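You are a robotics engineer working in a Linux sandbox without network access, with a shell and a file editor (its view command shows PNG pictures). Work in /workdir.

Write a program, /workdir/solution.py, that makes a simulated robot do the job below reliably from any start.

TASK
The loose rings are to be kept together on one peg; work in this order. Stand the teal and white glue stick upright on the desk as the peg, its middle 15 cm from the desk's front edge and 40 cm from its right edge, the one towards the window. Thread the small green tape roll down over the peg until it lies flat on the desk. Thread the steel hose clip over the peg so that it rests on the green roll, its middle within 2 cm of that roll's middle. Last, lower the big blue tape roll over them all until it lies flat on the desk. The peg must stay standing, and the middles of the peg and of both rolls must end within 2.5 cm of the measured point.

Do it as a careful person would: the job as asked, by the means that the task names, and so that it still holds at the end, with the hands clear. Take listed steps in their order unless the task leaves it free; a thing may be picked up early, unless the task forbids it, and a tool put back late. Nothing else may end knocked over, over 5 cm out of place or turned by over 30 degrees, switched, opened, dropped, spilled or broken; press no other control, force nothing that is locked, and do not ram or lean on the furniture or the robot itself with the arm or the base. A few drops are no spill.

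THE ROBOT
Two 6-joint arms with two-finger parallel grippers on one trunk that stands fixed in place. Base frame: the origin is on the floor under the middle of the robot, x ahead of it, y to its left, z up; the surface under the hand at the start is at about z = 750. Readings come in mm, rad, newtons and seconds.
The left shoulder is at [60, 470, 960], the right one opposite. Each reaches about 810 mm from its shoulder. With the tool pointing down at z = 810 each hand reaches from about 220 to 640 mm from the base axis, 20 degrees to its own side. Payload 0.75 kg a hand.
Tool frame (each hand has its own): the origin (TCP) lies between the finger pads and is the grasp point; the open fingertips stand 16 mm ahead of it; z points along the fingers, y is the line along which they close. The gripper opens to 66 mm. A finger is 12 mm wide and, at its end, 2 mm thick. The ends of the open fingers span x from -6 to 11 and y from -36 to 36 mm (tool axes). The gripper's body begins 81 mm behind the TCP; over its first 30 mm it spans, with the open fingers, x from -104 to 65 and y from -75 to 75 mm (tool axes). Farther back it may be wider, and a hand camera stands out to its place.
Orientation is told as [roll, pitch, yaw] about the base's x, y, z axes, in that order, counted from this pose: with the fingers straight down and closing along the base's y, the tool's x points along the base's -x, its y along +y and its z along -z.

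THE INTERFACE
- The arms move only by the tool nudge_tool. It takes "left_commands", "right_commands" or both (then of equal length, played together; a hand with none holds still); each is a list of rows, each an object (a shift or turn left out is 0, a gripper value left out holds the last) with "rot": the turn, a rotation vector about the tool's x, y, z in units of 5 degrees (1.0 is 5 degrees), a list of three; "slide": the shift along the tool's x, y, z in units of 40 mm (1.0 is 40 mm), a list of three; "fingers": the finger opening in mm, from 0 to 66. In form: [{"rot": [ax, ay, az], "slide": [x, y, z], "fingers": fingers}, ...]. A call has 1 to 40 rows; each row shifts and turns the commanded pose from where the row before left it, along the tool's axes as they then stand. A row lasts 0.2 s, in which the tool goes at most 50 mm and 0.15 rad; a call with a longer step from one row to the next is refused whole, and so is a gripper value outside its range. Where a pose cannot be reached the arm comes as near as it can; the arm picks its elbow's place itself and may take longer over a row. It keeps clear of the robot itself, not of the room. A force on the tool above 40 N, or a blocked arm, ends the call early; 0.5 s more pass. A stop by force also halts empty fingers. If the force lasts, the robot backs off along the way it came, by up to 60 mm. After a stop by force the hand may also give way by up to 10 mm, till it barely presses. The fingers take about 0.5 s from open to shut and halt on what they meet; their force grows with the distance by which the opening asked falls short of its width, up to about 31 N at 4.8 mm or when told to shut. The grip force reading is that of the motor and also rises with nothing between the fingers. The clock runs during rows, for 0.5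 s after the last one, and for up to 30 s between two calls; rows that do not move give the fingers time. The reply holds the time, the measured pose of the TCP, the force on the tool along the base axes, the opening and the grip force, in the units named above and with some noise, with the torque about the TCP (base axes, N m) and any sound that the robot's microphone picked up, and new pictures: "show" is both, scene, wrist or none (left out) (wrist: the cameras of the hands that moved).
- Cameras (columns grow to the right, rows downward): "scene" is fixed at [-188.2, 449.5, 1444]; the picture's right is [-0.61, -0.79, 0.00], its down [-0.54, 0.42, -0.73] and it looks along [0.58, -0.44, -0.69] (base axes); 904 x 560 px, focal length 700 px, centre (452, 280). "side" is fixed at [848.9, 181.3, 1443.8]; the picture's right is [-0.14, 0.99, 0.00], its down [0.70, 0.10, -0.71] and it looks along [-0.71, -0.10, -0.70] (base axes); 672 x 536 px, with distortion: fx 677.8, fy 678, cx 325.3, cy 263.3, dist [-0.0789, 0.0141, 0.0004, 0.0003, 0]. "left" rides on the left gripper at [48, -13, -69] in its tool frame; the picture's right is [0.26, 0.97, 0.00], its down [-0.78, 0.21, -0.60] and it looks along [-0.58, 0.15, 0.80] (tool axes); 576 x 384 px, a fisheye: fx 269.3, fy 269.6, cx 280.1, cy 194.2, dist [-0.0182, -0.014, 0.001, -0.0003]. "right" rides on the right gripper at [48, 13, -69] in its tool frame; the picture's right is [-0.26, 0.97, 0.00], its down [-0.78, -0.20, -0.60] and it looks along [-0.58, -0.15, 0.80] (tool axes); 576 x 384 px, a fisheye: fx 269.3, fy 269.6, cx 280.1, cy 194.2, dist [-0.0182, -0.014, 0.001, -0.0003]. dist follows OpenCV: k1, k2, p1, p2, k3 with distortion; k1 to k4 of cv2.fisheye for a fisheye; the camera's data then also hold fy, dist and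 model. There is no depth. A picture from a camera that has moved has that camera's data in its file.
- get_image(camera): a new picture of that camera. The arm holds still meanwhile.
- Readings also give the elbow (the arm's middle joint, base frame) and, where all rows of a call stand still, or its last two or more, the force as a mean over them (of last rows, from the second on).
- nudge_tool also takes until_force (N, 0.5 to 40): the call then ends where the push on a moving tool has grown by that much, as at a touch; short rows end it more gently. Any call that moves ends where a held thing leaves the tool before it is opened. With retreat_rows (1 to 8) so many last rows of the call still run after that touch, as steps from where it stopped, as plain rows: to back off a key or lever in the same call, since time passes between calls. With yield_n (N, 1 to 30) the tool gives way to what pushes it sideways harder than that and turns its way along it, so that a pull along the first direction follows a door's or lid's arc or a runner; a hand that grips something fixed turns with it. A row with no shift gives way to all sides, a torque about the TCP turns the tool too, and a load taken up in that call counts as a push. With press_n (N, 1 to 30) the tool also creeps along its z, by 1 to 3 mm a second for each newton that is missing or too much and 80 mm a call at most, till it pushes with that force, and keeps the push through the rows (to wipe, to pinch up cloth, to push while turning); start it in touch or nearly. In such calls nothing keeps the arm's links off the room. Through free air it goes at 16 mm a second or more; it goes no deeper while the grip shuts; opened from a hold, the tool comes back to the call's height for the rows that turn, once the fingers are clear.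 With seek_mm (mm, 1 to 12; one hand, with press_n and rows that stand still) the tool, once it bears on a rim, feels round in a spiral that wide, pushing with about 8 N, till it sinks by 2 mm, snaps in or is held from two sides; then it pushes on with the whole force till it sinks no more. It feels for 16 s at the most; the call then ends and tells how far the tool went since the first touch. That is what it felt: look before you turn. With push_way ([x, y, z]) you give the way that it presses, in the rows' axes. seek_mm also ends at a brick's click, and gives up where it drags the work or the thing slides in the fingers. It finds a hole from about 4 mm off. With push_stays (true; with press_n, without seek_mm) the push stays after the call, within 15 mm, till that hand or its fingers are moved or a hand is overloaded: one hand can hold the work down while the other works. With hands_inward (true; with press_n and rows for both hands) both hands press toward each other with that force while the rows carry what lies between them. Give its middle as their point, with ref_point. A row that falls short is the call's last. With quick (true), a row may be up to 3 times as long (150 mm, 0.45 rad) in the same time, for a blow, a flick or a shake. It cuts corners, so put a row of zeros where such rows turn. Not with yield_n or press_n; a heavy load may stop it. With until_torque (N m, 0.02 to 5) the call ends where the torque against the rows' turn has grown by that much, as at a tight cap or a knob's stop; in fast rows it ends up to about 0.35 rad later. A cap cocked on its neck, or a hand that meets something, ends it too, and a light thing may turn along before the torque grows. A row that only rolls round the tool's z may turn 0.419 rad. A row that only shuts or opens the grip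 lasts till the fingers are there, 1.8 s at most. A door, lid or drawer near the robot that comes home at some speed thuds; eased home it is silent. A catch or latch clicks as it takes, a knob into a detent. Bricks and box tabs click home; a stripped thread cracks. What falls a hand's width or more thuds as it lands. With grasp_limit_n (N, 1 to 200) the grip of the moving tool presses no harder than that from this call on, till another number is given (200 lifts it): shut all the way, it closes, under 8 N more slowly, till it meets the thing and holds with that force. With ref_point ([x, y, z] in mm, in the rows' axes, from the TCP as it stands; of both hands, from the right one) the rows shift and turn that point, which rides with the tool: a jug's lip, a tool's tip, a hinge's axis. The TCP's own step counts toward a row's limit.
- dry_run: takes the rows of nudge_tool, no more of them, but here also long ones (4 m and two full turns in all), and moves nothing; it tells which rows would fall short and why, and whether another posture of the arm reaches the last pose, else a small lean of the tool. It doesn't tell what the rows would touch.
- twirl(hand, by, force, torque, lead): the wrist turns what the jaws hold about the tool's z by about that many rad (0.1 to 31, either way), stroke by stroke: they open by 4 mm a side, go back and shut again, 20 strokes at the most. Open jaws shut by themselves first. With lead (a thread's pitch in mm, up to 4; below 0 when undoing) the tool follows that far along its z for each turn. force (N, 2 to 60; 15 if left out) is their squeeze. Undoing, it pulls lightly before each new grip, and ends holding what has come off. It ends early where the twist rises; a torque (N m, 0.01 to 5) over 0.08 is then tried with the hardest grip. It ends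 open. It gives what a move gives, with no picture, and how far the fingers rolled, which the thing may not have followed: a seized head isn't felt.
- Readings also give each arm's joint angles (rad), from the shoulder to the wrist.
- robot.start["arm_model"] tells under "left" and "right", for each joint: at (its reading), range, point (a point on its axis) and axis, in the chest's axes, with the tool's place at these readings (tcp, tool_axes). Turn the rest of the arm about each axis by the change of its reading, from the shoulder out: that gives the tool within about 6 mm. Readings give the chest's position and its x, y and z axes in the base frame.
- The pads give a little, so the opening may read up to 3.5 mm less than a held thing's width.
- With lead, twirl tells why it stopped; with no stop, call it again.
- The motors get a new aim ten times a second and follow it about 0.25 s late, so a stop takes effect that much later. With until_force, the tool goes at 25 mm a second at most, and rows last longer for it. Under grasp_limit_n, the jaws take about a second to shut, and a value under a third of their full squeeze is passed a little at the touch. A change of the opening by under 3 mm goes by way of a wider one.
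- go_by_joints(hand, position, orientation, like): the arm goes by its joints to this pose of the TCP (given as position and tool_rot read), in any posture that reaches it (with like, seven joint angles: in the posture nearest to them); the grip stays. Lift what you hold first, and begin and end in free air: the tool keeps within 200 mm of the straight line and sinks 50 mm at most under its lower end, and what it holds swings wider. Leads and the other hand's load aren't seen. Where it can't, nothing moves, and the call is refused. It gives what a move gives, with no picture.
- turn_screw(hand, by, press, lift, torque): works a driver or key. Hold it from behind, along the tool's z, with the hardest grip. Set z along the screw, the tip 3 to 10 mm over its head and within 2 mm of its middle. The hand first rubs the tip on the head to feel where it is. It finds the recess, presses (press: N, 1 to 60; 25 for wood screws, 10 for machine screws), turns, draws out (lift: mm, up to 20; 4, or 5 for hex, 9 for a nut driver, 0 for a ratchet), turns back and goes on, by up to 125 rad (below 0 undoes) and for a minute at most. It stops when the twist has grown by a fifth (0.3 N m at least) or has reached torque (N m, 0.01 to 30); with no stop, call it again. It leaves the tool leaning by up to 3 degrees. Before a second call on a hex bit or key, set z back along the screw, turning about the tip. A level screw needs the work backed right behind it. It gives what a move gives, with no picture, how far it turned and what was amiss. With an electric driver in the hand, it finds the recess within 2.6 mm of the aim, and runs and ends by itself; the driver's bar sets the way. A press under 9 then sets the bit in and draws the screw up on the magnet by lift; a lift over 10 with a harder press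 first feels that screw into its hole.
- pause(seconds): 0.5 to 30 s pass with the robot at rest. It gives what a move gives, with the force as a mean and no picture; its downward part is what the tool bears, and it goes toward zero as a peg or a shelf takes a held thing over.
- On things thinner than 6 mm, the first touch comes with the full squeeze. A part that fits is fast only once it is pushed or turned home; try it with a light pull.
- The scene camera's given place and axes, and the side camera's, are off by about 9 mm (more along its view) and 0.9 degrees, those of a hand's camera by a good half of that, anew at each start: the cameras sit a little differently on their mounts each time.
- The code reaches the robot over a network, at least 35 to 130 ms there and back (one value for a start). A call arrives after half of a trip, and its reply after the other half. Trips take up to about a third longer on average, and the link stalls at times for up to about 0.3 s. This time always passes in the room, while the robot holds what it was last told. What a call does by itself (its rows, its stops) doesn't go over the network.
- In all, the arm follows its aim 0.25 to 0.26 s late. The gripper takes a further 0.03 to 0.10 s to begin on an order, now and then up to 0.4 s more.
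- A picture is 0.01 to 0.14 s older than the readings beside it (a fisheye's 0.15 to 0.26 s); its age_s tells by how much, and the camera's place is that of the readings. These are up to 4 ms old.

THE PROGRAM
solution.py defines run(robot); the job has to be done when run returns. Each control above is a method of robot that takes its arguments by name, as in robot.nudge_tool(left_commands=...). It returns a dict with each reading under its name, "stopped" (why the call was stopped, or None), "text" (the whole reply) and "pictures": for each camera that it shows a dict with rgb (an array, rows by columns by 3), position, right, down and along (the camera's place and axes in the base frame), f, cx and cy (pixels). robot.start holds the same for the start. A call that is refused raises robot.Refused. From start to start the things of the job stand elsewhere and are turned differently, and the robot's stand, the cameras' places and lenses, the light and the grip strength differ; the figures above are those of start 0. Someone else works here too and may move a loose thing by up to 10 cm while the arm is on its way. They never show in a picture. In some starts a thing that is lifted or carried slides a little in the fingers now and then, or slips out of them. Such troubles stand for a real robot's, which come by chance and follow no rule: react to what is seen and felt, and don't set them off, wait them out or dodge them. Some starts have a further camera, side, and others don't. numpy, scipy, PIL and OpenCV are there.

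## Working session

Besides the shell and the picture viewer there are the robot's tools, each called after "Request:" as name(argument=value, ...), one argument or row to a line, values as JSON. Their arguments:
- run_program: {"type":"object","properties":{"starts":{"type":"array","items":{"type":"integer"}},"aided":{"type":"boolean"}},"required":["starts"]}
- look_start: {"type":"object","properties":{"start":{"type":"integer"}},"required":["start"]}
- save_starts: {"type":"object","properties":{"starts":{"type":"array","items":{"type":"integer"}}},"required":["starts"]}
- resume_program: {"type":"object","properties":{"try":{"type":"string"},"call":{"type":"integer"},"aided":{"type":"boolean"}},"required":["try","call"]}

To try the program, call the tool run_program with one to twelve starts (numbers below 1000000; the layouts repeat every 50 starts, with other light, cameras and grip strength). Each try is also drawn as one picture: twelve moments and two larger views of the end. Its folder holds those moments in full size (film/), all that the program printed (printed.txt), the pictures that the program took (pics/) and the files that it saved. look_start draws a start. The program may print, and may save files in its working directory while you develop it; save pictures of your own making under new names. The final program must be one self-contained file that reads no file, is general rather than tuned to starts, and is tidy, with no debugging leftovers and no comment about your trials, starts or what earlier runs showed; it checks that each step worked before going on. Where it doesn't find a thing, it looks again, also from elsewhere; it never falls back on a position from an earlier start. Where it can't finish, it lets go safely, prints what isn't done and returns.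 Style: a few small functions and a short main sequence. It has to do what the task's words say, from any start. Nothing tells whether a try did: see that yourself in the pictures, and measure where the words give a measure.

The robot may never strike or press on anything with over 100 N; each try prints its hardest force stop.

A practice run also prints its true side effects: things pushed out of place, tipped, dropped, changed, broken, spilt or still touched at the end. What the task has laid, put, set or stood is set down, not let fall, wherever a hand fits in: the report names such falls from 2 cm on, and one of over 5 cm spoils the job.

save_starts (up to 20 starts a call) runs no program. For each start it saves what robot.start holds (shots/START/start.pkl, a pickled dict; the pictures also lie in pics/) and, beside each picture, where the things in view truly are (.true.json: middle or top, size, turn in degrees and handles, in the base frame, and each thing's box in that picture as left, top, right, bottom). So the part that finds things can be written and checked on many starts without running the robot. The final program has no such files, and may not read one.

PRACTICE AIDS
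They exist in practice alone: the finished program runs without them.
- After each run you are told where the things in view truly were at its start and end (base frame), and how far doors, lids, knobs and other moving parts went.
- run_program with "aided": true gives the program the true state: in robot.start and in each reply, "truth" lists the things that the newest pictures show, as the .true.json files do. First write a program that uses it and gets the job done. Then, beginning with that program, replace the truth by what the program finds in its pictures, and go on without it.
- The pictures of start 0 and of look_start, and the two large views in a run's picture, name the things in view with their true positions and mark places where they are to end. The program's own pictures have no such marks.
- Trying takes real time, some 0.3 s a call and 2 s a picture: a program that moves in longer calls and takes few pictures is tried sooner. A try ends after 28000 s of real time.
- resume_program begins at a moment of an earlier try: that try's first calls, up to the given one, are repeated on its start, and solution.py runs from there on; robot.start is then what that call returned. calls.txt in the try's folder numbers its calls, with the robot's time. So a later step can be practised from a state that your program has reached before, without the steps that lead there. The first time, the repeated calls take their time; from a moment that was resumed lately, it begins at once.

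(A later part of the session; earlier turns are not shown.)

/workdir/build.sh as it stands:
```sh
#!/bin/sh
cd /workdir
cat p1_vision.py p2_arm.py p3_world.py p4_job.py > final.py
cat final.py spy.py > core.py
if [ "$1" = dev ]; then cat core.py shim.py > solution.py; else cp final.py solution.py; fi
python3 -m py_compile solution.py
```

View /workdir/tmp/a.png

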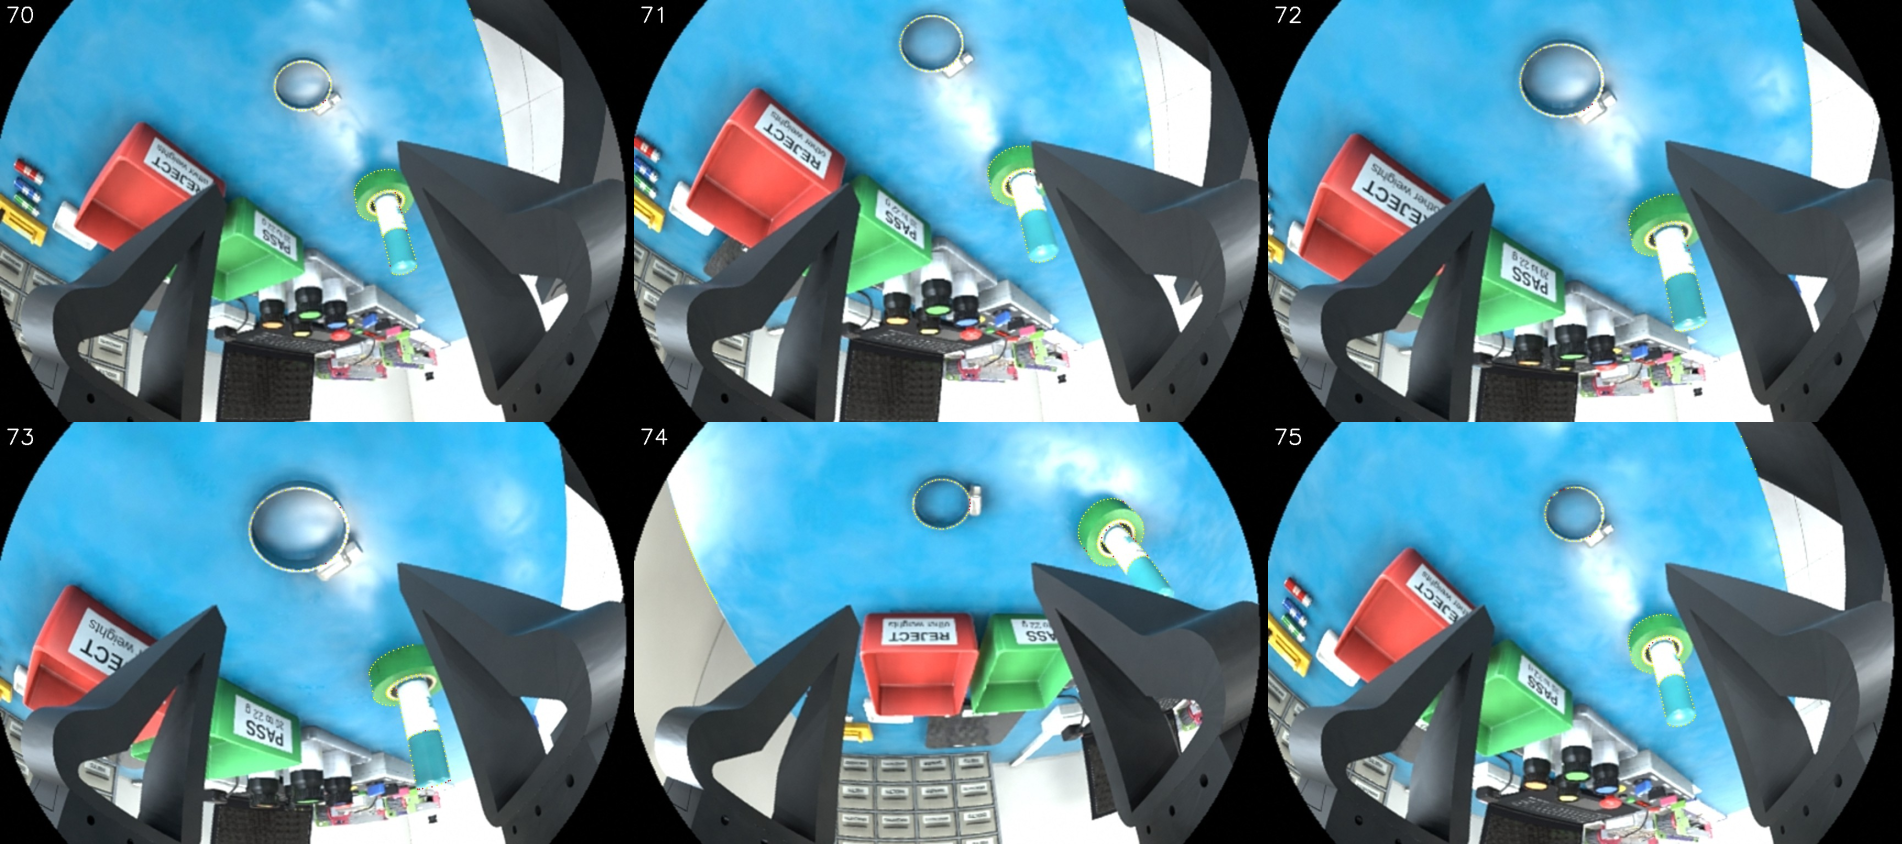

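```bash
cd /workdir && for p in p1_vision p2_arm p3_world p4_job; do cp $p.py old/${p}_044.py; done; cp final.py old/final_044.py
```

```text
(no output)
```

Request:
run_program(
  starts=[200,201,202,203,204,205,206,207,208,209,210,211],
  aided=true,
)

```text
start 200: the program ran to its end; ended at 422 s after 284 calls; force stops 0; side effects: none; picture: runs/045_start200/film.png
truly, at the start (base frame, mm): glue stick middle [461.0, 128.0, 798.0], turned 107.0 degrees; teal desk front strip top [385.0, 400.0, 750.0], turned -90.0 degrees; insulating tape middle [450.0, 8.0, 759.0], turned -76.0 degrees; hose clip middle [309.0, -174.0, 756.0], turned -58.0 degrees; masking tape middle [310.0, 334.0, 762.0], turned 21.0 degrees; mode dial middle [546.0, 181.0, 802.0], turned to 0.0 degrees (shut 0.0, open 60.0); speed dial middle [546.0, 246.0, 802.0], turned to 90.0 degrees (shut 0.0, open 180.0); blue-spot cap middle [561.0, 83.0, 821.0], turned -90.0 degrees; rear belt selector middle [546.0, 312.0, 802.0], turned to 0.0 degrees (shut -45.0, open 45.0); emergency stop button middle [608.0, 179.0, 819.0], slid to 0.0 (shut 0.0, open 6.0); blue-topped cylinder middle [561.0, 83.0, 789.0], turned -90.0 degrees; reset button middle [609.0, 230.0, 794.0], slid to -0.0 (shut 0.0, open 3.0); green-spot cap middle [561.0, 11.0, 821.0], turned -40.0 degrees; jog button middle [609.0, 265.0, 794.0], slid to -0.0 (shut 0.0, open 3.0); front belt selector middle [546.0, 378.0, 802.0], turned to 0.0 degrees (shut -45.0, open 45.0); yellow-spot cap middle [629.0, 83.0, 821.0], turned 10.0 degrees
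truly, at the end (base frame, mm): glue stick middle [404.0, -67.0, 798.0], turned 54.0 degrees; teal desk front strip top [385.0, 400.0, 750.0], turned -90.0 degrees; insulating tape middle [404.0, -66.0, 759.0], turned -56.0 degrees; hose clip middle [400.0, -70.0, 775.0], turned -53.0 degrees; masking tape middle [405.0, -64.0, 762.0], turned -64.0 degrees; front belt selector middle [546.0, 378.0, 802.0], turned to 0.0 degrees (shut -45.0, open 45.0); rear belt selector middle [546.0, 312.0, 802.0], turned to 0.0 degrees (shut -45.0, open 45.0); speed dial middle [546.0, 246.0, 802.0], turned to 90.0 degrees (shut 0.0, open 180.0); power switch middle [609.0, 390.0, 796.0], turned to 11.0 degrees (shut -11.0, open 11.0); mode dial middle [546.0, 181.0, 802.0], turned to 0.0 degrees (shut 0.0, open 60.0); speed table note middle [569.0, 479.0, 751.0]; jog button middle [609.0, 265.0, 794.0], slid to -0.0 (shut 0.0, open 3.0); reject bin middle [595.0, -235.0, 775.0], turned -90.0 degrees; emergency stop button middle [608.0, 179.0, 819.0], slid to 0.0 (shut 0.0, open 6.0); blue-spot cap middle [561.0, 83.0, 821.0], turned -90.0 degrees; front drive wheel middle [641.0, 584.0, 801.0], turned to 0.0 degrees (shut 0.0, open 360.0)
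truly, parts that move: mode dial turns from 0 (shut) to 60 (open) degrees: 0 at the start, 0 to 0 on the way, 0 at the end; speed dial turns from 0 (shut) to 180 (open) degrees: 90 at the start, 90 to 90 on the way, 90 at the end; rear belt selector turns from -45 (shut) to 45 (open) degrees: 0 at the start, 0 to 0 on the way, 0 at the end; emergency stop button slides from 0 (shut) to 6 (open) mm: 0 at the start, 0 to 0 on the way, 0 at the end; reset button slides from 0 (shut) to 3 (open) mm: -0 at the start, -0 to -0 on the way, -0 at the end; jog button slides from 0 (shut) to 3 (open) mm: -0 at the start, -0 to -0 on the way, -0 at the end; front belt selector turns from -45 (shut) to 45 (open) degrees: 0 at the start, 0 to 0 on the way, 0 at the end; power switch turns from -11 (shut) to 11 (open) degrees: 11 at the start, 11 to 11 on the way, 11 at the end
The peg stands with all three rings on it.

start 201: the program ran to its end; ended at 277 s after 183 calls; force stops 0; side effects: none; picture: runs/045_start201/film.png
truly, at the start (base frame, mm): glue stick middle [432.0, -36.0, 798.0], turned -31.0 degrees; teal desk front strip top [385.0, 350.0, 750.0], turned -90.0 degrees; insulating tape middle [282.0, -83.0, 759.0], turned 51.0 degrees; hose clip middle [471.0, -300.0, 756.0], turned -61.0 degrees; masking tape middle [436.0, 98.0, 762.0], turned 78.0 degrees; blue-spot cap middle [561.0, 33.0, 821.0], turned -90.0 degrees; mode dial middle [546.0, 131.0, 802.0], turned to 0.0 degrees (shut 0.0, open 60.0); green-spot cap middle [561.0, -39.0, 821.0], turned -40.0 degrees; blue-topped cylinder middle [561.0, 33.0, 789.0], turned -90.0 degrees; speed dial middle [546.0, 196.0, 802.0], turned to 90.0 degrees (shut 0.0, open 180.0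); emergency stop button middle [608.0, 129.0, 819.0], slid to 0.0 (shut 0.0, open 6.0); green-topped cylinder middle [561.0, -39.0, 789.0], turned -40.0 degrees; reject bin middle [595.0, -285.0, 775.0], turned -90.0 degrees; yellow-spot cap middle [629.0, 33.0, 821.0], turned 10.0 degrees; rear belt selector middle [546.0, 262.0, 802.0], turned to 0.0 degrees (shut -45.0, open 45.0); orange-spot cap middle [629.0, -39.0, 821.0], turned 60.0 degrees
truly, at the end (base frame, mm): glue stick middle [401.0, -117.0, 798.0], turned -31.0 degrees; teal desk front strip top [385.0, 350.0, 750.0], turned -90.0 degrees; insulating tape middle [400.0, -117.0, 759.0], turned 61.0 degrees; hose clip middle [399.0, -122.0, 775.0], turned -22.0 degrees; masking tape middle [407.0, -117.0, 762.0], turned 118.0 degrees; front belt selector middle [546.0, 328.0, 802.0], turned to 0.0 degrees (shut -45.0, open 45.0); rear belt selector middle [546.0, 262.0, 802.0], turned to 0.0 degrees (shut -45.0, open 45.0); speed dial middle [546.0, 196.0, 802.0], turned to 90.0 degrees (shut 0.0, open 180.0); speed table note middle [569.0, 429.0, 751.0]; power switch middle [609.0, 340.0, 796.0], turned to 11.0 degrees (shut -11.0, open 11.0); reject bin middle [595.0, -285.0, 775.0], turned -90.0 degrees; mode dial middle [546.0, 131.0, 802.0], turned to 0.0 degrees (shut 0.0, open 60.0); jog button middle [609.0, 215.0, 794.0], slid to -0.0 (shut 0.0, open 3.0); reset button middle [609.0, 180.0, 794.0], slid to -0.0 (shut 0.0, open 3.0); front drive wheel middle [641.0, 534.0, 801.0], turned to 0.0 degrees (shut 0.0, open 360.0); pass bin middle [595.0, -155.0, 775.0], turned -90.0 degrees
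truly, parts that move: mode dial turns from 0 (shut) to 60 (open) degrees: 0 at the start, 0 to 0 on the way, 0 at the end; speed dial turns from 0 (shut) to 180 (open) degrees: 90 at the start, 90 to 90 on the way, 90 at the end; emergency stop button slides from 0 (shut) to 6 (open) mm: 0 at the start, 0 to 0 on the way, 0 at the end; rear belt selector turns from -45 (shut) to 45 (open) degrees: 0 at the start, 0 to 0 on the way, 0 at the end; reset button slides from 0 (shut) to 3 (open) mm: -0 at the start, -0 to -0 on the way, -0 at the end; front belt selector turns from -45 (shut) to 45 (open) degrees: 0 at the start, 0 to 0 on the way, 0 at the end; jog button slides from 0 (shut) to 3 (open) mm: -0 at the start, -0 to -0 on the way, -0 at the end; power switch turns from -11 (shut) to 11 (open) degrees: 11 at the start, 11 to 11 on the way, 11 at the end
The peg stands with all three rings on it.

start 202: the program ran to its end; ended at 405 s after 269 calls; force stops 0; side effects: none; picture: runs/045_start202/film.png
truly, at the start (base frame, mm): glue stick middle [469.0, 112.0, 798.0], turned 2.0 degrees; teal desk front strip top [385.0, 400.0, 750.0], turned -90.0 degrees; insulating tape middle [421.0, 11.0, 759.0], turned 141.0 degrees; hose clip middle [379.0, -156.0, 756.0], turned 36.0 degrees; masking tape middle [435.0, 247.0, 762.0], turned 65.0 degrees; mode dial middle [546.0, 181.0, 802.0], turned to 0.0 degrees (shut 0.0, open 60.0); speed dial middle [546.0, 246.0, 802.0], turned to 90.0 degrees (shut 0.0, open 180.0); blue-spot cap middle [561.0, 83.0, 821.0], turned -90.0 degrees; rear belt selector middle [546.0, 312.0, 802.0], turned to 0.0 degrees (shut -45.0, open 45.0); emergency stop button middle [608.0, 179.0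, 819.0], slid to 0.0 (shut 0.0, open 6.0); blue-topped cylinder middle [561.0, 83.0, 789.0], turned -90.0 degrees; green-spot cap middle [561.0, 11.0, 821.0], turned -40.0 degrees; reset button middle [609.0, 230.0, 794.0], slid to -0.0 (shut 0.0, open 3.0); jog button middle [609.0, 265.0, 794.0], slid to -0.0 (shut 0.0, open 3.0); yellow-spot cap middle [629.0, 83.0, 821.0], turned 10.0 degrees; front belt selector middle [546.0, 378.0, 802.0], turned to 0.0 degrees (shut -45.0, open 45.0)
truly, at the end (base frame, mm): glue stick middle [401.0, -68.0, 798.0], turned -47.0 degrees; teal desk front strip top [385.0, 400.0, 750.0], turned -90.0 degrees; insulating tape middle [399.0, -67.0, 759.0], turned 142.0 degrees; hose clip middle [399.0, -69.0, 775.0], turned -19.0 degrees; masking tape middle [402.0, -69.0, 762.0], turned 84.0 degrees; front belt selector middle [546.0, 378.0, 802.0], turned to 0.0 degrees (shut -45.0, open 45.0); rear belt selector middle [546.0, 312.0, 802.0], turned to 0.0 degrees (shut -45.0, open 45.0); speed dial middle [546.0, 246.0, 802.0], turned to 90.0 degrees (shut 0.0, open 180.0); power switch middle [609.0, 390.0, 796.0], turned to 11.0 degrees (shut -11.0, open 11.0); mode dial middle [546.0, 181.0, 802.0], turned to 0.0 degrees (shut 0.0, open 60.0); speed table note middle [569.0, 479.0, 751.0]; jog button middle [609.0, 265.0, 794.0], slid to -0.0 (shut 0.0, open 3.0); reset button middle [609.0, 230.0, 794.0], slid to -0.0 (shut 0.0, open 3.0); reject bin middle [595.0, -235.0, 775.0], turned -90.0 degrees; emergency stop button middle [608.0, 179.0, 819.0], slid to 0.0 (shut 0.0, open 6.0); blue-spot cap middle [561.0, 83.0, 821.0], turned -90.0 degrees
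truly, parts that move: mode dial turns from 0 (shut) to 60 (open) degrees: 0 at the start, 0 to 0 on the way, 0 at the end; speed dial turns from 0 (shut) to 180 (open) degrees: 90 at the start, 90 to 90 on the way, 90 at the end; rear belt selector turns from -45 (shut) to 45 (open) degrees: 0 at the start, 0 to 0 on the way, 0 at the end; emergency stop button slides from 0 (shut) to 6 (open) mm: 0 at the start, 0 to 0 on the way, 0 at the end; reset button slides from 0 (shut) to 3 (open) mm: -0 at the start, -0 to -0 on the way, -0 at the end; jog button slides from 0 (shut) to 3 (open) mm: -0 at the start, -0 to -0 on the way, -0 at the end; front belt selector turns from -45 (shut) to 45 (open) degrees: 0 at the start, 0 to 0 on the way, 0 at the end; power switch turns from -11 (shut) to 11 (open) degrees: 11 at the start, 11 to 11 on the way, 11 at the end
The peg stands with all three rings on it.

start 203: the program ran to its end; ended at 427 s after 262 calls; force stops 0; side effects: none; picture: runs/045_start203/film.png
truly, at the start (base frame, mm): glue stick middle [461.0, 10.0, 798.0], turned 114.0 degrees; teal desk front strip top [385.0, 400.0, 750.0], turned -90.0 degrees; insulating tape middle [452.0, 128.0, 759.0], turned -140.0 degrees; hose clip middle [452.0, -196.0, 756.0], turned 102.0 degrees; masking tape middle [380.0, 349.0, 762.0], turned -172.0 degrees; blue-spot cap middle [561.0, 83.0, 821.0], turned -90.0 degrees; mode dial middle [546.0, 181.0, 802.0], turned to 0.0 degrees (shut 0.0, open 60.0); speed dial middle [546.0, 246.0, 802.0], turned to 90.0 degrees (shut 0.0, open 180.0); green-spot cap middle [561.0, 11.0, 821.0], turned -40.0 degrees; blue-topped cylinder middle [561.0, 83.0, 789.0], turned -90.0 degrees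; emergency stop button middle [608.0, 179.0, 819.0], slid to 0.0 (shut 0.0, open 6.0); green-topped cylinder middle [561.0, 11.0, 789.0], turned -40.0 degrees; rear belt selector middle [546.0, 312.0, 802.0], turned to 0.0 degrees (shut -45.0, open 45.0); yellow-spot cap middle [629.0, 83.0, 821.0], turned 10.0 degrees; pass bin middle [595.0, -105.0, 775.0], turned -90.0 degrees; reset button middle [609.0, 230.0, 794.0], slid to -0.0 (shut 0.0, open 3.0)
truly, at the end (base frame, mm): glue stick middle [401.0, -66.0, 798.0], turned 104.0 degrees; teal desk front strip top [385.0, 400.0, 750.0], turned -90.0 degrees; insulating tape middle [403.0, -65.0, 759.0], turned 160.0 degrees; hose clip middle [404.0, -63.0, 775.0], turned 143.0 degrees; masking tape middle [398.0, -65.0, 762.0], turned 116.0 degrees; front belt selector middle [546.0, 378.0, 802.0], turned to 0.0 degrees (shut -45.0, open 45.0); rear belt selector middle [546.0, 312.0, 802.0], turned to 0.0 degrees (shut -45.0, open 45.0); speed dial middle [546.0, 246.0, 802.0], turned to 90.0 degrees (shut 0.0, open 180.0); power switch middle [609.0, 390.0, 796.0], turned to 11.0 degrees (shut -11.0, open 11.0); mode dial middle [546.0, 181.0, 802.0], turned to 0.0 degrees (shut 0.0, open 60.0); speed table note middle [569.0, 479.0, 751.0]; jog button middle [609.0, 265.0, 794.0], slid to -0.0 (shut 0.0, open 3.0); reject bin middle [595.0, -235.0, 775.0], turned -90.0 degrees; reset button middle [609.0, 230.0, 794.0], slid to -0.0 (shut 0.0, open 3.0); emergency stop button middle [608.0, 179.0, 819.0], slid to 0.0 (shut 0.0, open 6.0); blue-spot cap middle [561.0, 83.0, 821.0], turned -90.0 degrees
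truly, parts that move: mode dial turns from 0 (shut) to 60 (open) degrees: 0 at the start, 0 to 0 on the way, 0 at the end; speed dial turns from 0 (shut) to 180 (open) degrees: 90 at the start, 90 to 90 on the way, 90 at the end; emergency stop button slides from 0 (shut) to 6 (open) mm: 0 at the start, 0 to 0 on the way, 0 at the end; rear belt selector turns from -45 (shut) to 45 (open) degrees: 0 at the start, 0 to 0 on the way, 0 at the end; reset button slides from 0 (shut) to 3 (open) mm: -0 at the start, -0 to -0 on the way, -0 at the end; jog button slides from 0 (shut) to 3 (open) mm: -0 at the start, -0 to -0 on the way, -0 at the end; front belt selector turns from -45 (shut) to 45 (open) degrees: 0 at the start, 0 to 0 on the way, 0 at the end; power switch turns from -11 (shut) to 11 (open) degrees: 11 at the start, 11 to 11 on the way, 11 at the end
The peg stands with all three rings on it.

start 204: the program ran to its end; ended at 482 s after 318 calls; force stops 0; side effects: none; picture: runs/045_start204/film.png
truly, at the start (base frame, mm): glue stick middle [487.0, 36.0, 798.0], turned 168.0 degrees; teal desk front strip top [385.0, 450.0, 750.0], turned -90.0 degrees; insulating tape middle [303.0, 112.0, 759.0], turned 91.0 degrees; hose clip middle [462.0, -99.0, 756.0], turned -37.0 degrees; masking tape middle [311.0, 354.0, 762.0], turned -119.0 degrees; mode dial middle [546.0, 231.0, 802.0], turned to 0.0 degrees (shut 0.0, open 60.0); blue-spot cap middle [561.0, 133.0, 821.0], turned -90.0 degrees; speed dial middle [546.0, 296.0, 802.0], turned to 90.0 degrees (shut 0.0, open 180.0); green-spot cap middle [561.0, 61.0, 821.0], turned -40.0 degrees; emergency stop button middle [608.0, 229.0, 819.0], slid to 0.0 (shut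 0.0, open 6.0); blue-topped cylinder middle [561.0, 133.0, 789.0], turned -90.0 degrees; green-topped cylinder middle [561.0, 61.0, 789.0], turned -40.0 degrees; rear belt selector middle [546.0, 362.0, 802.0], turned to 0.0 degrees (shut -45.0, open 45.0); pass bin middle [595.0, -55.0, 775.0], turned -90.0 degrees; reset button middle [609.0, 280.0, 794.0], slid to -0.0 (shut 0.0, open 3.0); reject bin middle [595.0, -185.0, 775.0], turned -90.0 degrees
truly, at the end (base frame, mm): glue stick middle [404.0, -16.0, 798.0], turned -112.0 degrees; teal desk front strip top [385.0, 450.0, 750.0], turned -90.0 degrees; insulating tape middle [403.0, -15.0, 759.0], turned 11.0 degrees; hose clip middle [399.0, -18.0, 775.0], turned -36.0 degrees; masking tape middle [405.0, -15.0, 762.0], turned -46.0 degrees; rear belt selector middle [546.0, 362.0, 802.0], turned to 0.0 degrees (shut -45.0, open 45.0); front belt selector middle [546.0, 428.0, 802.0], turned to 0.0 degrees (shut -45.0, open 45.0); speed dial middle [546.0, 296.0, 802.0], turned to 90.0 degrees (shut 0.0, open 180.0); mode dial middle [546.0, 231.0, 802.0], turned to 0.0 degrees (shut 0.0, open 60.0); power switch middle [609.0, 440.0, 796.0], turned to 11.0 degrees (shut -11.0, open 11.0); jog button middle [609.0, 315.0, 794.0], slid to -0.0 (shut 0.0, open 3.0); reset button middle [609.0, 280.0, 794.0], slid to -0.0 (shut 0.0, open 3.0); emergency stop button middle [608.0, 229.0, 819.0], slid to 0.0 (shut 0.0, open 6.0); speed table note middle [569.0, 529.0, 751.0]; blue-spot cap middle [561.0, 133.0, 821.0], turned -90.0 degrees; blue-topped cylinder middle [561.0, 133.0, 789.0], turned -90.0 degrees
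truly, parts that move: mode dial turns from 0 (shut) to 60 (open) degrees: 0 at the start, 0 to 0 on the way, 0 at the end; speed dial turns from 0 (shut) to 180 (open) degrees: 90 at the start, 90 to 90 on the way, 90 at the end; emergency stop button slides from 0 (shut) to 6 (open) mm: 0 at the start, 0 to 0 on the way, 0 at the end; rear belt selector turns from -45 (shut) to 45 (open) degrees: 0 at the start, 0 to 0 on the way, 0 at the end; reset button slides from 0 (shut) to 3 (open) mm: -0 at the start, -0 to -0 on the way, -0 at the end; jog button slides from 0 (shut) to 3 (open) mm: -0 at the start, -0 to -0 on the way, -0 at the end; front belt selector turns from -45 (shut) to 45 (open) degrees: 0 at the start, 0 to 0 on the way, 0 at the end; power switch turns from -11 (shut) to 11 (open) degrees: 11 at the start, 11 to 11 on the way, 11 at the end
Trying again: the hose clip lies otherwise than planned.
Trying again: the hose clip lies otherwise than planned.
The peg stands with all three rings on it.

start 205: the program ran to its end; ended at 446 s after 281 calls; force stops 0; side effects: none; picture: runs/045_start205/film.png
truly, at the start (base frame, mm): glue stick middle [441.0, 176.0, 798.0], turned -23.0 degrees; teal desk front strip top [385.0, 450.0, 750.0], turned -90.0 degrees; insulating tape middle [348.0, 126.0, 759.0], turned 79.0 degrees; hose clip middle [339.0, -183.0, 756.0], turned -135.0 degrees; masking tape middle [294.0, 309.0, 762.0], turned 8.0 degrees; speed dial middle [546.0, 296.0, 802.0], turned to 90.0 degrees (shut 0.0, open 180.0); mode dial middle [546.0, 231.0, 802.0], turned to 0.0 degrees (shut 0.0, open 60.0); rear belt selector middle [546.0, 362.0, 802.0], turned to 0.0 degrees (shut -45.0,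 open 45.0); blue-spot cap middle [561.0, 133.0, 821.0], turned -90.0 degrees; front belt selector middle [546.0, 428.0, 802.0], turned to 0.0 degrees (shut -45.0, open 45.0); emergency stop button middle [608.0, 229.0, 819.0], slid to 0.0 (shut 0.0, open 6.0); reset button middle [609.0, 280.0, 794.0], slid to -0.0 (shut 0.0, open 3.0); jog button middle [609.0, 315.0, 794.0], slid to -0.0 (shut 0.0, open 3.0); blue-topped cylinder middle [561.0, 133.0, 789.0], turned -90.0 degrees; green-spot cap middle [561.0, 61.0, 821.0], turned -40.0 degrees; yellow-spot cap middle [629.0, 133.0, 821.0], turned 10.0 degrees
truly, at the end (base frame, mm): glue stick middle [404.0, -18.0, 798.0], turned -64.0 degrees; teal desk front strip top [385.0, 450.0, 750.0], turned -90.0 degrees; insulating tape middle [408.0, -17.0, 759.0], turned 21.0 degrees; hose clip middle [405.0, -16.0, 775.0], turned 169.0 degrees; masking tape middle [406.0, -17.0, 762.0], turned 55.0 degrees; rear belt selector middle [546.0, 362.0, 802.0], turned to 0.0 degrees (shut -45.0, open 45.0); front belt selector middle [546.0, 428.0, 802.0], turned to 0.0 degrees (shut -45.0, open 45.0); speed dial middle [546.0, 296.0, 802.0], turned to 90.0 degrees (shut 0.0, open 180.0); mode dial middle [546.0, 231.0, 802.0], turned to 0.0 degrees (shut 0.0, open 60.0); power switch middle [609.0, 440.0, 796.0], turned to 11.0 degrees (shut -11.0, open 11.0); jog button middle [609.0, 315.0, 794.0], slid to -0.0 (shut 0.0, open 3.0); reset button middle [609.0, 280.0, 794.0], slid to -0.0 (shut 0.0, open 3.0); emergency stop button middle [608.0, 229.0, 819.0], slid to 0.0 (shut 0.0, open 6.0); speed table note middle [569.0, 529.0, 751.0]; blue-spot cap middle [561.0, 133.0, 821.0], turned -90.0 degrees; reject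 bin middle [595.0, -185.0, 775.0], turned -90.0 degrees
truly, parts that move: speed dial turns from 0 (shut) to 180 (open) degrees: 90 at the start, 90 to 90 on the way, 90 at the end; mode dial turns from 0 (shut) to 60 (open) degrees: 0 at the start, 0 to 0 on the way, 0 at the end; rear belt selector turns from -45 (shut) to 45 (open) degrees: 0 at the start, 0 to 0 on the way, 0 at the end; front belt selector turns from -45 (shut) to 45 (open) degrees: 0 at the start, 0 to 0 on the way, 0 at the end; emergency stop button slides from 0 (shut) to 6 (open) mm: 0 at the start, 0 to 0 on the way, 0 at the end; reset button slides from 0 (shut) to 3 (open) mm: -0 at the start, -0 to -0 on the way, -0 at the end; jog button slides from 0 (shut) to 3 (open) mm: -0 at the start, -0 to -0 on the way, -0 at the end; power switch turns from -11 (shut) to 11 (open) degrees: 11 at the start, 11 to 11 on the way, 11 at the end
Trying again: the blue tape roll lies otherwise than planned.
The peg stands with all three rings on it.

start 206: the program ran to its end; ended at 366 s after 228 calls; force stops 0; side effects: none; picture: runs/045_start206/film.png
truly, at the start (base frame, mm): glue stick middle [527.0, -34.0, 798.0], turned 52.0 degrees; teal desk front strip top [435.0, 400.0, 750.0], turned -90.0 degrees; insulating tape middle [462.0, 54.0, 759.0], turned 146.0 degrees; hose clip middle [401.0, -209.0, 756.0], turned 172.0 degrees; masking tape middle [390.0, 325.0, 762.0], turned -23.0 degrees; mode dial middle [596.0, 181.0, 802.0], turned to 0.0 degrees (shut 0.0, open 60.0); speed dial middle [596.0, 246.0, 802.0], turned to 90.0 degrees (shut 0.0, open 180.0); blue-spot cap middle [611.0, 83.0, 821.0], turned -90.0 degrees; rear belt selector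 middle [596.0, 312.0, 802.0], turned to 0.0 degrees (shut -45.0, open 45.0); blue-topped cylinder middle [611.0, 83.0, 789.0], turned -90.0 degrees; emergency stop button middle [658.0, 179.0, 819.0], slid to 0.0 (shut 0.0, open 6.0); green-spot cap middle [611.0, 11.0, 821.0], turned -40.0 degrees; reset button middle [659.0, 230.0, 794.0], slid to -0.0 (shut 0.0, open 3.0); front belt selector middle [596.0, 378.0, 802.0], turned to 0.0 degrees (shut -45.0, open 45.0); jog button middle [659.0, 265.0, 794.0], slid to -0.0 (shut 0.0, open 3.0); green-topped cylinder middle [611.0, 11.0, 789.0], turned -40.0 degrees
truly, at the end (base frame, mm): glue stick middle [453.0, -66.0, 798.0], turned 82.0 degrees; teal desk front strip top [435.0, 400.0, 750.0], turned -90.0 degrees; insulating tape middle [452.0, -63.0, 759.0], turned 97.0 degrees; hose clip middle [454.0, -61.0, 775.0], turned 156.0 degrees; masking tape middle [456.0, -63.0, 762.0], turned -36.0 degrees; front belt selector middle [596.0, 378.0, 802.0], turned to 0.0 degrees (shut -45.0, open 45.0); rear belt selector middle [596.0, 312.0, 802.0], turned to 0.0 degrees (shut -45.0, open 45.0); speed dial middle [596.0, 246.0, 802.0], turned to 90.0 degrees (shut 0.0, open 180.0); mode dial middle [596.0, 181.0, 802.0], turned to 0.0 degrees (shut 0.0, open 60.0); power switch middle [659.0, 390.0, 796.0], turned to 11.0 degrees (shut -11.0, open 11.0); speed table note middle [619.0, 479.0, 751.0]; jog button middle [659.0, 265.0, 794.0], slid to -0.0 (shut 0.0, open 3.0); reject bin middle [645.0, -235.0, 775.0], turned -90.0 degrees; reset button middle [659.0, 230.0, 794.0], slid to -0.0 (shut 0.0, open 3.0); emergency stop button middle [658.0, 179.0, 819.0], slid to 0.0 (shut 0.0, open 6.0)
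truly, parts that move: mode dial turns from 0 (shut) to 60 (open) degrees: 0 at the start, 0 to 0 on the way, 0 at the end; speed dial turns from 0 (shut) to 180 (open) degrees: 90 at the start, 90 to 90 on the way, 90 at the end; rear belt selector turns from -45 (shut) to 45 (open) degrees: 0 at the start, 0 to 0 on the way, 0 at the end; emergency stop button slides from 0 (shut) to 6 (open) mm: 0 at the start, 0 to 0 on the way, 0 at the end; reset button slides from 0 (shut) to 3 (open) mm: -0 at the start, -0 to -0 on the way, -0 at the end; front belt selector turns from -45 (shut) to 45 (open) degrees: 0 at the start, 0 to 0 on the way, 0 at the end; jog button slides from 0 (shut) to 3 (open) mm: -0 at the start, -0 to -0 on the way, -0 at the end; power switch turns from -11 (shut) to 11 (open) degrees: 11 at the start, 11 to 11 on the way, 11 at the end
The peg stands with all three rings on it.

start 207: the program ran to its end; ended at 517 s after 300 calls; force stops 0; side effects: none; picture: runs/045_start207/film.png
truly, at the start (base frame, mm): glue stick middle [537.0, -4.0, 798.0], turned -101.0 degrees; teal desk front strip top [435.0, 400.0, 750.0], turned -90.0 degrees; insulating tape middle [349.0, 171.0, 759.0], turned 149.0 degrees; hose clip middle [466.0, -220.0, 756.0], turned -24.0 degrees; masking tape middle [427.0, 312.0, 762.0], turned 80.0 degrees; speed dial middle [596.0, 246.0, 802.0], turned to 90.0 degrees (shut 0.0, open 180.0); rear belt selector middle [596.0, 312.0, 802.0], turned to 0.0 degrees (shut -45.0, open 45.0); mode dial middle [596.0, 181.0, 802.0], turned to 0.0 degrees (shut 0.0, open 60.0); front belt selector middle [596.0, 378.0, 802.0], turned to 0.0 degrees (shut -45.0, open 45.0); jog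 button middle [659.0, 265.0, 794.0], slid to -0.0 (shut 0.0, open 3.0); emergency stop button middle [658.0, 179.0, 819.0], slid to 0.0 (shut 0.0, open 6.0); reset button middle [659.0, 230.0, 794.0], slid to -0.0 (shut 0.0, open 3.0); blue-spot cap middle [611.0, 83.0, 821.0], turned -90.0 degrees; power switch middle [659.0, 390.0, 796.0], turned to 11.0 degrees (shut -11.0, open 11.0); blue-topped cylinder middle [611.0, 83.0, 789.0], turned -90.0 degrees; green-spot cap middle [611.0, 11.0, 821.0], turned -40.0 degrees
truly, at the end (base frame, mm): glue stick middle [452.0, -64.0, 798.0], turned -110.0 degrees; teal desk front strip top [435.0, 400.0, 750.0], turned -90.0 degrees; insulating tape middle [455.0, -66.0, 759.0], turned 120.0 degrees; hose clip middle [449.0, -69.0, 775.0], turned -63.0 degrees; masking tape middle [452.0, -63.0, 762.0], turned -10.0 degrees; front belt selector middle [596.0, 378.0, 802.0], turned to 0.0 degrees (shut -45.0, open 45.0); rear belt selector middle [596.0, 312.0, 802.0], turned to 0.0 degrees (shut -45.0, open 45.0); speed dial middle [596.0, 246.0, 802.0], turned to 90.0 degrees (shut 0.0, open 180.0); mode dial middle [596.0, 181.0, 802.0], turned to 0.0 degrees (shut 0.0, open 60.0); power switch middle [659.0, 390.0, 796.0], turned to 11.0 degrees (shut -11.0, open 11.0); speed table note middle [619.0, 479.0, 751.0]; jog button middle [659.0, 265.0, 794.0], slid to -0.0 (shut 0.0, open 3.0); reject bin middle [645.0, -235.0, 775.0], turned -90.0 degrees; reset button middle [659.0, 230.0, 794.0], slid to -0.0 (shut 0.0, open 3.0); emergency stop button middle [658.0, 179.0, 819.0], slid to 0.0 (shut 0.0, open 6.0)
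truly, parts that move: speed dial turns from 0 (shut) to 180 (open) degrees: 90 at the start, 90 to 90 on the way, 90 at the end; rear belt selector turns from -45 (shut) to 45 (open) degrees: 0 at the start, 0 to 0 on the way, 0 at the end; mode dial turns from 0 (shut) to 60 (open) degrees: 0 at the start, 0 to 0 on the way, 0 at the end; front belt selector turns from -45 (shut) to 45 (open) degrees: 0 at the start, 0 to 0 on the way, 0 at the end; jog button slides from 0 (shut) to 3 (open) mm: -0 at the start, -0 to -0 on the way, -0 at the end; emergency stop button slides from 0 (shut) to 6 (open) mm: 0 at the start, 0 to 0 on the way, 0 at the end; reset button slides from 0 (shut) to 3 (open) mm: -0 at the start, -0 to -0 on the way, -0 at the end; power switch turns from -11 (shut) to 11 (open) degrees: 11 at the start, 11 to 11 on the way, 11 at the end
Trying again: the hose clip lies otherwise than planned.
Trying again: the hose clip is not where it was.
Trying again: the hose clip lies otherwise than planned.
The peg stands with all three rings on it.

start 208: the program ran to its end; ended at 377 s after 245 calls; force stops 0; side effects: none; picture: runs/045_start208/film.png
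truly, at the start (base frame, mm): glue stick middle [457.0, -32.0, 798.0], turned -65.0 degrees; teal desk front strip top [385.0, 350.0, 750.0], turned -90.0 degrees; insulating tape middle [314.0, 128.0, 759.0], turned 57.0 degrees; hose clip middle [422.0, -314.0, 756.0], turned -71.0 degrees; masking tape middle [419.0, 263.0, 762.0], turned -60.0 degrees; mode dial middle [546.0, 131.0, 802.0], turned to 0.0 degrees (shut 0.0, open 60.0); blue-spot cap middle [561.0, 33.0, 821.0], turned -90.0 degrees; speed dial middle [546.0, 196.0, 802.0], turned to 90.0 degrees (shut 0.0, open 180.0); green-spot cap middle [561.0, -39.0, 821.0], turned -40.0 degrees; blue-topped cylinder middle [561.0, 33.0, 789.0], turned -90.0 degrees; reject bin middle [595.0, -285.0, 775.0], turned -90.0 degrees; pass bin middle [595.0, -155.0, 775.0], turned -90.0 degrees; emergency stop button middle [608.0, 129.0, 819.0], slid to 0.0 (shut 0.0, open 6.0); rear belt selector middle [546.0, 262.0, 802.0], turned to 0.0 degrees (shut -45.0, open 45.0); green-topped cylinder middle [561.0, -39.0, 789.0], turned -40.0 degrees; yellow-spot cap middle [629.0, 33.0, 821.0], turned 10.0 degrees
truly, at the end (base frame, mm): glue stick middle [402.0, -118.0, 798.0], turned -55.0 degrees; teal desk front strip top [385.0, 350.0, 750.0], turned -90.0 degrees; insulating tape middle [402.0, -117.0, 759.0], turned -25.0 degrees; hose clip middle [399.0, -121.0, 775.0], turned -52.0 degrees; masking tape middle [405.0, -118.0, 762.0], turned -113.0 degrees; front belt selector middle [546.0, 328.0, 802.0], turned to 0.0 degrees (shut -45.0, open 45.0); rear belt selector middle [546.0, 262.0, 802.0], turned to 0.0 degrees (shut -45.0, open 45.0); speed dial middle [546.0, 196.0, 802.0], turned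 to 90.0 degrees (shut 0.0, open 180.0); speed table note middle [569.0, 429.0, 751.0]; power switch middle [609.0, 340.0, 796.0], turned to 11.0 degrees (shut -11.0, open 11.0); reject bin middle [595.0, -285.0, 775.0], turned -90.0 degrees; mode dial middle [546.0, 131.0, 802.0], turned to 0.0 degrees (shut 0.0, open 60.0); jog button middle [609.0, 215.0, 794.0], slid to -0.0 (shut 0.0, open 3.0); reset button middle [609.0, 180.0, 794.0], slid to -0.0 (shut 0.0, open 3.0); front drive wheel middle [641.0, 534.0, 801.0], turned to 0.0 degrees (shut 0.0, open 360.0); sensor lead middle [634.0, 522.0, 759.0]
truly, parts that move: mode dial turns from 0 (shut) to 60 (open) degrees: 0 at the start, 0 to 0 on the way, 0 at the end; speed dial turns from 0 (shut) to 180 (open) degrees: 90 at the start, 90 to 90 on the way, 90 at the end; emergency stop button slides from 0 (shut) to 6 (open) mm: 0 at the start, 0 to 0 on the way, 0 at the end; rear belt selector turns from -45 (shut) to 45 (open) degrees: 0 at the start, 0 to 0 on the way, 0 at the end; reset button slides from 0 (shut) to 3 (open) mm: -0 at the start, -0 to -0 on the way, -0 at the end; jog button slides from 0 (shut) to 3 (open) mm: -0 at the start, -0 to -0 on the way, -0 at the end; front belt selector turns from -45 (shut) to 45 (open) degrees: 0 at the start, 0 to 0 on the way, 0 at the end; power switch turns from -11 (shut) to 11 (open) degrees: 11 at the start, 11 to 11 on the way, 11 at the end
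Trying again: the blue tape roll slipped out of the fingers.
The peg stands with all three rings on it.

start 209: the program ran to its end; ended at 360 s after 240 calls; force stops 0; side effects: none; picture: runs/045_start209/film.png
truly, at the start (base frame, mm): glue stick middle [469.0, -89.0, 798.0], turned 35.0 degrees; teal desk front strip top [385.0, 350.0, 750.0], turned -90.0 degrees; insulating tape middle [350.0, -45.0, 759.0], turned -157.0 degrees; hose clip middle [312.0, -241.0, 756.0], turned -63.0 degrees; masking tape middle [370.0, 276.0, 762.0], turned -89.0 degrees; mode dial middle [546.0, 131.0, 802.0], turned to 0.0 degrees (shut 0.0, open 60.0); speed dial middle [546.0, 196.0, 802.0], turned to 90.0 degrees (shut 0.0, open 180.0); blue-spot cap middle [561.0, 33.0, 821.0], turned -90.0 degrees; emergency stop button middle [608.0, 129.0, 819.0], slid to 0.0 (shut 0.0, open 6.0); blue-topped cylinder middle [561.0, 33.0, 789.0], turned -90.0 degrees; rear belt selector middle [546.0, 262.0, 802.0], turned to 0.0 degrees (shut -45.0, open 45.0); green-spot cap middle [561.0, -39.0, 821.0], turned -40.0 degrees; reset button middle [609.0, 180.0, 794.0], slid to -0.0 (shut 0.0, open 3.0); reject bin middle [595.0, -285.0, 775.0], turned -90.0 degrees; yellow-spot cap middle [629.0, 33.0, 821.0], turned 10.0 degrees; jog button middle [609.0, 215.0, 794.0], slid to -0.0 (shut 0.0, open 3.0)
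truly, at the end (base frame, mm): glue stick middle [403.0, -116.0, 798.0], turned 76.0 degrees; teal desk front strip top [385.0, 350.0, 750.0], turned -90.0 degrees; insulating tape middle [403.0, -115.0, 759.0], turned -156.0 degrees; hose clip middle [399.0, -116.0, 775.0], turned -60.0 degrees; masking tape middle [406.0, -116.0, 762.0], turned -155.0 degrees; front belt selector middle [546.0, 328.0, 802.0], turned to 0.0 degrees (shut -45.0, open 45.0); rear belt selector middle [546.0, 262.0, 802.0], turned to 0.0 degrees (shut -45.0, open 45.0); speed table note middle [569.0, 429.0, 751.0]; speed dial middle [546.0, 196.0, 802.0], turned to 90.0 degrees (shut 0.0, open 180.0); power switch middle [609.0, 340.0, 796.0], turned to 11.0 degrees (shut -11.0, open 11.0); reject bin middle [595.0, -285.0, 775.0], turned -90.0 degrees; mode dial middle [546.0, 131.0, 802.0], turned to 0.0 degrees (shut 0.0, open 60.0); jog button middle [609.0, 215.0, 794.0], slid to -0.0 (shut 0.0, open 3.0); front drive wheel middle [641.0, 534.0, 801.0], turned to 0.0 degrees (shut 0.0, open 360.0); reset button middle [609.0, 180.0, 794.0], slid to -0.0 (shut 0.0, open 3.0); sensor lead middle [634.0, 522.0, 759.0]
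truly, parts that move: mode dial turns from 0 (shut) to 60 (open) degrees: 0 at the start, 0 to 0 on the way, 0 at the end; speed dial turns from 0 (shut) to 180 (open) degrees: 90 at the start, 90 to 90 on the way, 90 at the end; emergency stop button slides from 0 (shut) to 6 (open) mm: 0 at the start, 0 to 0 on the way, 0 at the end; rear belt selector turns from -45 (shut) to 45 (open) degrees: 0 at the start, 0 to 0 on the way, 0 at the end; reset button slides from 0 (shut) to 3 (open) mm: -0 at the start, -0 to -0 on the way, -0 at the end; jog button slides from 0 (shut) to 3 (open) mm: -0 at the start, -0 to -0 on the way, -0 at the end; front belt selector turns from -45 (shut) to 45 (open) degrees: 0 at the start, 0 to 0 on the way, 0 at the end; power switch turns from -11 (shut) to 11 (open) degrees: 11 at the start, 11 to 11 on the way, 11 at the end
Trying again: the green tape roll lies otherwise than planned.
The peg stands with all three rings on it.

start 210: the program ran to its end; ended at 427 s after 249 calls; force stops 0; side effects: none; picture: runs/045_start210/film.png
truly, at the start (base frame, mm): glue stick middle [452.0, 29.0, 798.0], turned -167.0 degrees; teal desk front strip top [385.0, 400.0, 750.0], turned -90.0 degrees; insulating tape middle [377.0, 22.0, 759.0], turned 156.0 degrees; hose clip middle [466.0, -173.0, 756.0], turned -3.0 degrees; masking tape middle [379.0, 197.0, 762.0], turned 10.0 degrees; blue-spot cap middle [561.0, 83.0, 821.0], turned -90.0 degrees; mode dial middle [546.0, 181.0, 802.0], turned to 0.0 degrees (shut 0.0, open 60.0); green-spot cap middle [561.0, 11.0, 821.0], turned -40.0 degrees; blue-topped cylinder middle [561.0, 83.0, 789.0], turned -90.0 degrees; speed dial middle [546.0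, 246.0, 802.0], turned to 90.0 degrees (shut 0.0, open 180.0); green-topped cylinder middle [561.0, 11.0, 789.0], turned -40.0 degrees; emergency stop button middle [608.0, 179.0, 819.0], slid to 0.0 (shut 0.0, open 6.0); yellow-spot cap middle [629.0, 83.0, 821.0], turned 10.0 degrees; orange-spot cap middle [629.0, 11.0, 821.0], turned 60.0 degrees; rear belt selector middle [546.0, 312.0, 802.0], turned to 0.0 degrees (shut -45.0, open 45.0); reset button middle [609.0, 230.0, 794.0], slid to -0.0 (shut 0.0, open 3.0)
truly, at the end (base frame, mm): glue stick middle [403.0, -67.0, 798.0], turned 173.0 degrees; teal desk front strip top [385.0, 400.0, 750.0], turned -90.0 degrees; insulating tape middle [402.0, -66.0, 759.0], turned 147.0 degrees; hose clip middle [401.0, -69.0, 775.0], turned -34.0 degrees; masking tape middle [405.0, -67.0, 762.0], turned 61.0 degrees; front belt selector middle [546.0, 378.0, 802.0], turned to 0.0 degrees (shut -45.0, open 45.0); rear belt selector middle [546.0, 312.0, 802.0], turned to 0.0 degrees (shut -45.0, open 45.0); speed dial middle [546.0, 246.0, 802.0], turned to 90.0 degrees (shut 0.0, open 180.0); power switch middle [609.0, 390.0, 796.0], turned to 11.0 degrees (shut -11.0, open 11.0); mode dial middle [546.0, 181.0, 802.0], turned to 0.0 degrees (shut 0.0, open 60.0); speed table note middle [569.0, 479.0, 751.0]; jog button middle [609.0, 265.0, 794.0], slid to -0.0 (shut 0.0, open 3.0); reset button middle [609.0, 230.0, 794.0], slid to -0.0 (shut 0.0, open 3.0); reject bin middle [595.0, -235.0, 775.0], turned -90.0 degrees; emergency stop button middle [608.0, 179.0, 819.0], slid to 0.0 (shut 0.0, open 6.0); blue-spot cap middle [561.0, 83.0, 821.0], turned -90.0 degrees
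truly, parts that move: mode dial turns from 0 (shut) to 60 (open) degrees: 0 at the start, 0 to 0 on the way, 0 at the end; speed dial turns from 0 (shut) to 180 (open) degrees: 90 at the start, 90 to 90 on the way, 90 at the end; emergency stop button slides from 0 (shut) to 6 (open) mm: 0 at the start, 0 to 0 on the way, 0 at the end; rear belt selector turns from -45 (shut) to 45 (open) degrees: 0 at the start, 0 to 0 on the way, 0 at the end; reset button slides from 0 (shut) to 3 (open) mm: -0 at the start, -0 to -0 on the way, -0 at the end; front belt selector turns from -45 (shut) to 45 (open) degrees: 0 at the start, 0 to 0 on the way, 0 at the end; jog button slides from 0 (shut) to 3 (open) mm: -0 at the start, -0 to -0 on the way, -0 at the end; power switch turns from -11 (shut) to 11 (open) degrees: 11 at the start, 11 to 11 on the way, 11 at the end
Trying again: the hose clip is not where it was.
Trying again: the hose clip lies otherwise than planned.
Trying again: the hose clip lies otherwise than planned.
The peg stands with all three rings on it.

start 211: the program ran to its end; ended at 383 s after 245 calls; force stops 0; side effects: none; picture: runs/045_start211/film.png
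truly, at the start (base frame, mm): glue stick middle [451.0, -20.0, 798.0], turned 46.0 degrees; teal desk front strip top [385.0, 400.0, 750.0], turned -90.0 degrees; insulating tape middle [357.0, 54.0, 759.0], turned 121.0 degrees; hose clip middle [356.0, -202.0, 756.0], turned 53.0 degrees; masking tape middle [313.0, 293.0, 762.0], turned -24.0 degrees; mode dial middle [546.0, 181.0, 802.0], turned to 0.0 degrees (shut 0.0, open 60.0); speed dial middle [546.0, 246.0, 802.0], turned to 90.0 degrees (shut 0.0, open 180.0); green-spot cap middle [561.0, 11.0, 821.0], turned -40.0 degrees; pass bin middle [595.0, -105.0, 775.0], turned -90.0 degrees; blue-spot cap middle [561.0, 83.0, 821.0], turned -90.0 degrees; reject bin middle [595.0, -235.0, 775.0], turned -90.0 degrees; rear belt selector middle [546.0, 312.0, 802.0], turned to 0.0 degrees (shut -45.0, open 45.0); green-topped cylinder middle [561.0, 11.0, 789.0], turned -40.0 degrees; emergency stop button middle [608.0, 179.0, 819.0], slid to 0.0 (shut 0.0, open 6.0); blue-topped cylinder middle [561.0, 83.0, 789.0], turned -90.0 degrees; reset button middle [609.0, 230.0, 794.0], slid to -0.0 (shut 0.0, open 3.0)
truly, at the end (base frame, mm): glue stick middle [402.0, -69.0, 798.0], turned 55.0 degrees; teal desk front strip top [385.0, 400.0, 750.0], turned -90.0 degrees; insulating tape middle [404.0, -64.0, 759.0], turned 80.0 degrees; hose clip middle [407.0, -65.0, 775.0], turned 104.0 degrees; masking tape middle [402.0, -67.0, 762.0], turned -14.0 degrees; front belt selector middle [546.0, 378.0, 802.0], turned to 0.0 degrees (shut -45.0, open 45.0); rear belt selector middle [546.0, 312.0, 802.0], turned to 0.0 degrees (shut -45.0, open 45.0); speed dial middle [546.0, 246.0, 802.0], turned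 to 90.0 degrees (shut 0.0, open 180.0); power switch middle [609.0, 390.0, 796.0], turned to 11.0 degrees (shut -11.0, open 11.0); mode dial middle [546.0, 181.0, 802.0], turned to 0.0 degrees (shut 0.0, open 60.0); speed table note middle [569.0, 479.0, 751.0]; jog button middle [609.0, 265.0, 794.0], slid to -0.0 (shut 0.0, open 3.0); reject bin middle [595.0, -235.0, 775.0], turned -90.0 degrees; reset button middle [609.0, 230.0, 794.0], slid to -0.0 (shut 0.0, open 3.0); emergency stop button middle [608.0, 179.0, 819.0], slid to 0.0 (shut 0.0, open 6.0); blue-spot cap middle [561.0, 83.0, 821.0], turned -90.0 degrees
truly, parts that move: mode dial turns from 0 (shut) to 60 (open) degrees: 0 at the start, 0 to 0 on the way, 0 at the end; speed dial turns from 0 (shut) to 180 (open) degrees: 90 at the start, 90 to 90 on the way, 90 at the end; rear belt selector turns from -45 (shut) to 45 (open) degrees: 0 at the start, 0 to 0 on the way, 0 at the end; emergency stop button slides from 0 (shut) to 6 (open) mm: 0 at the start, 0 to 0 on the way, 0 at the end; reset button slides from 0 (shut) to 3 (open) mm: -0 at the start, -0 to -0 on the way, -0 at the end; front belt selector turns from -45 (shut) to 45 (open) degrees: 0 at the start, 0 to 0 on the way, 0 at the end; jog button slides from 0 (shut) to 3 (open) mm: -0 at the start, -0 to -0 on the way, -0 at the end; power switch turns from -11 (shut) to 11 (open) degrees: 11 at the start, 11 to 11 on the way, 11 at the end
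Trying again: the blue tape roll is not where it was.
The peg stands with all three rings on it.
```

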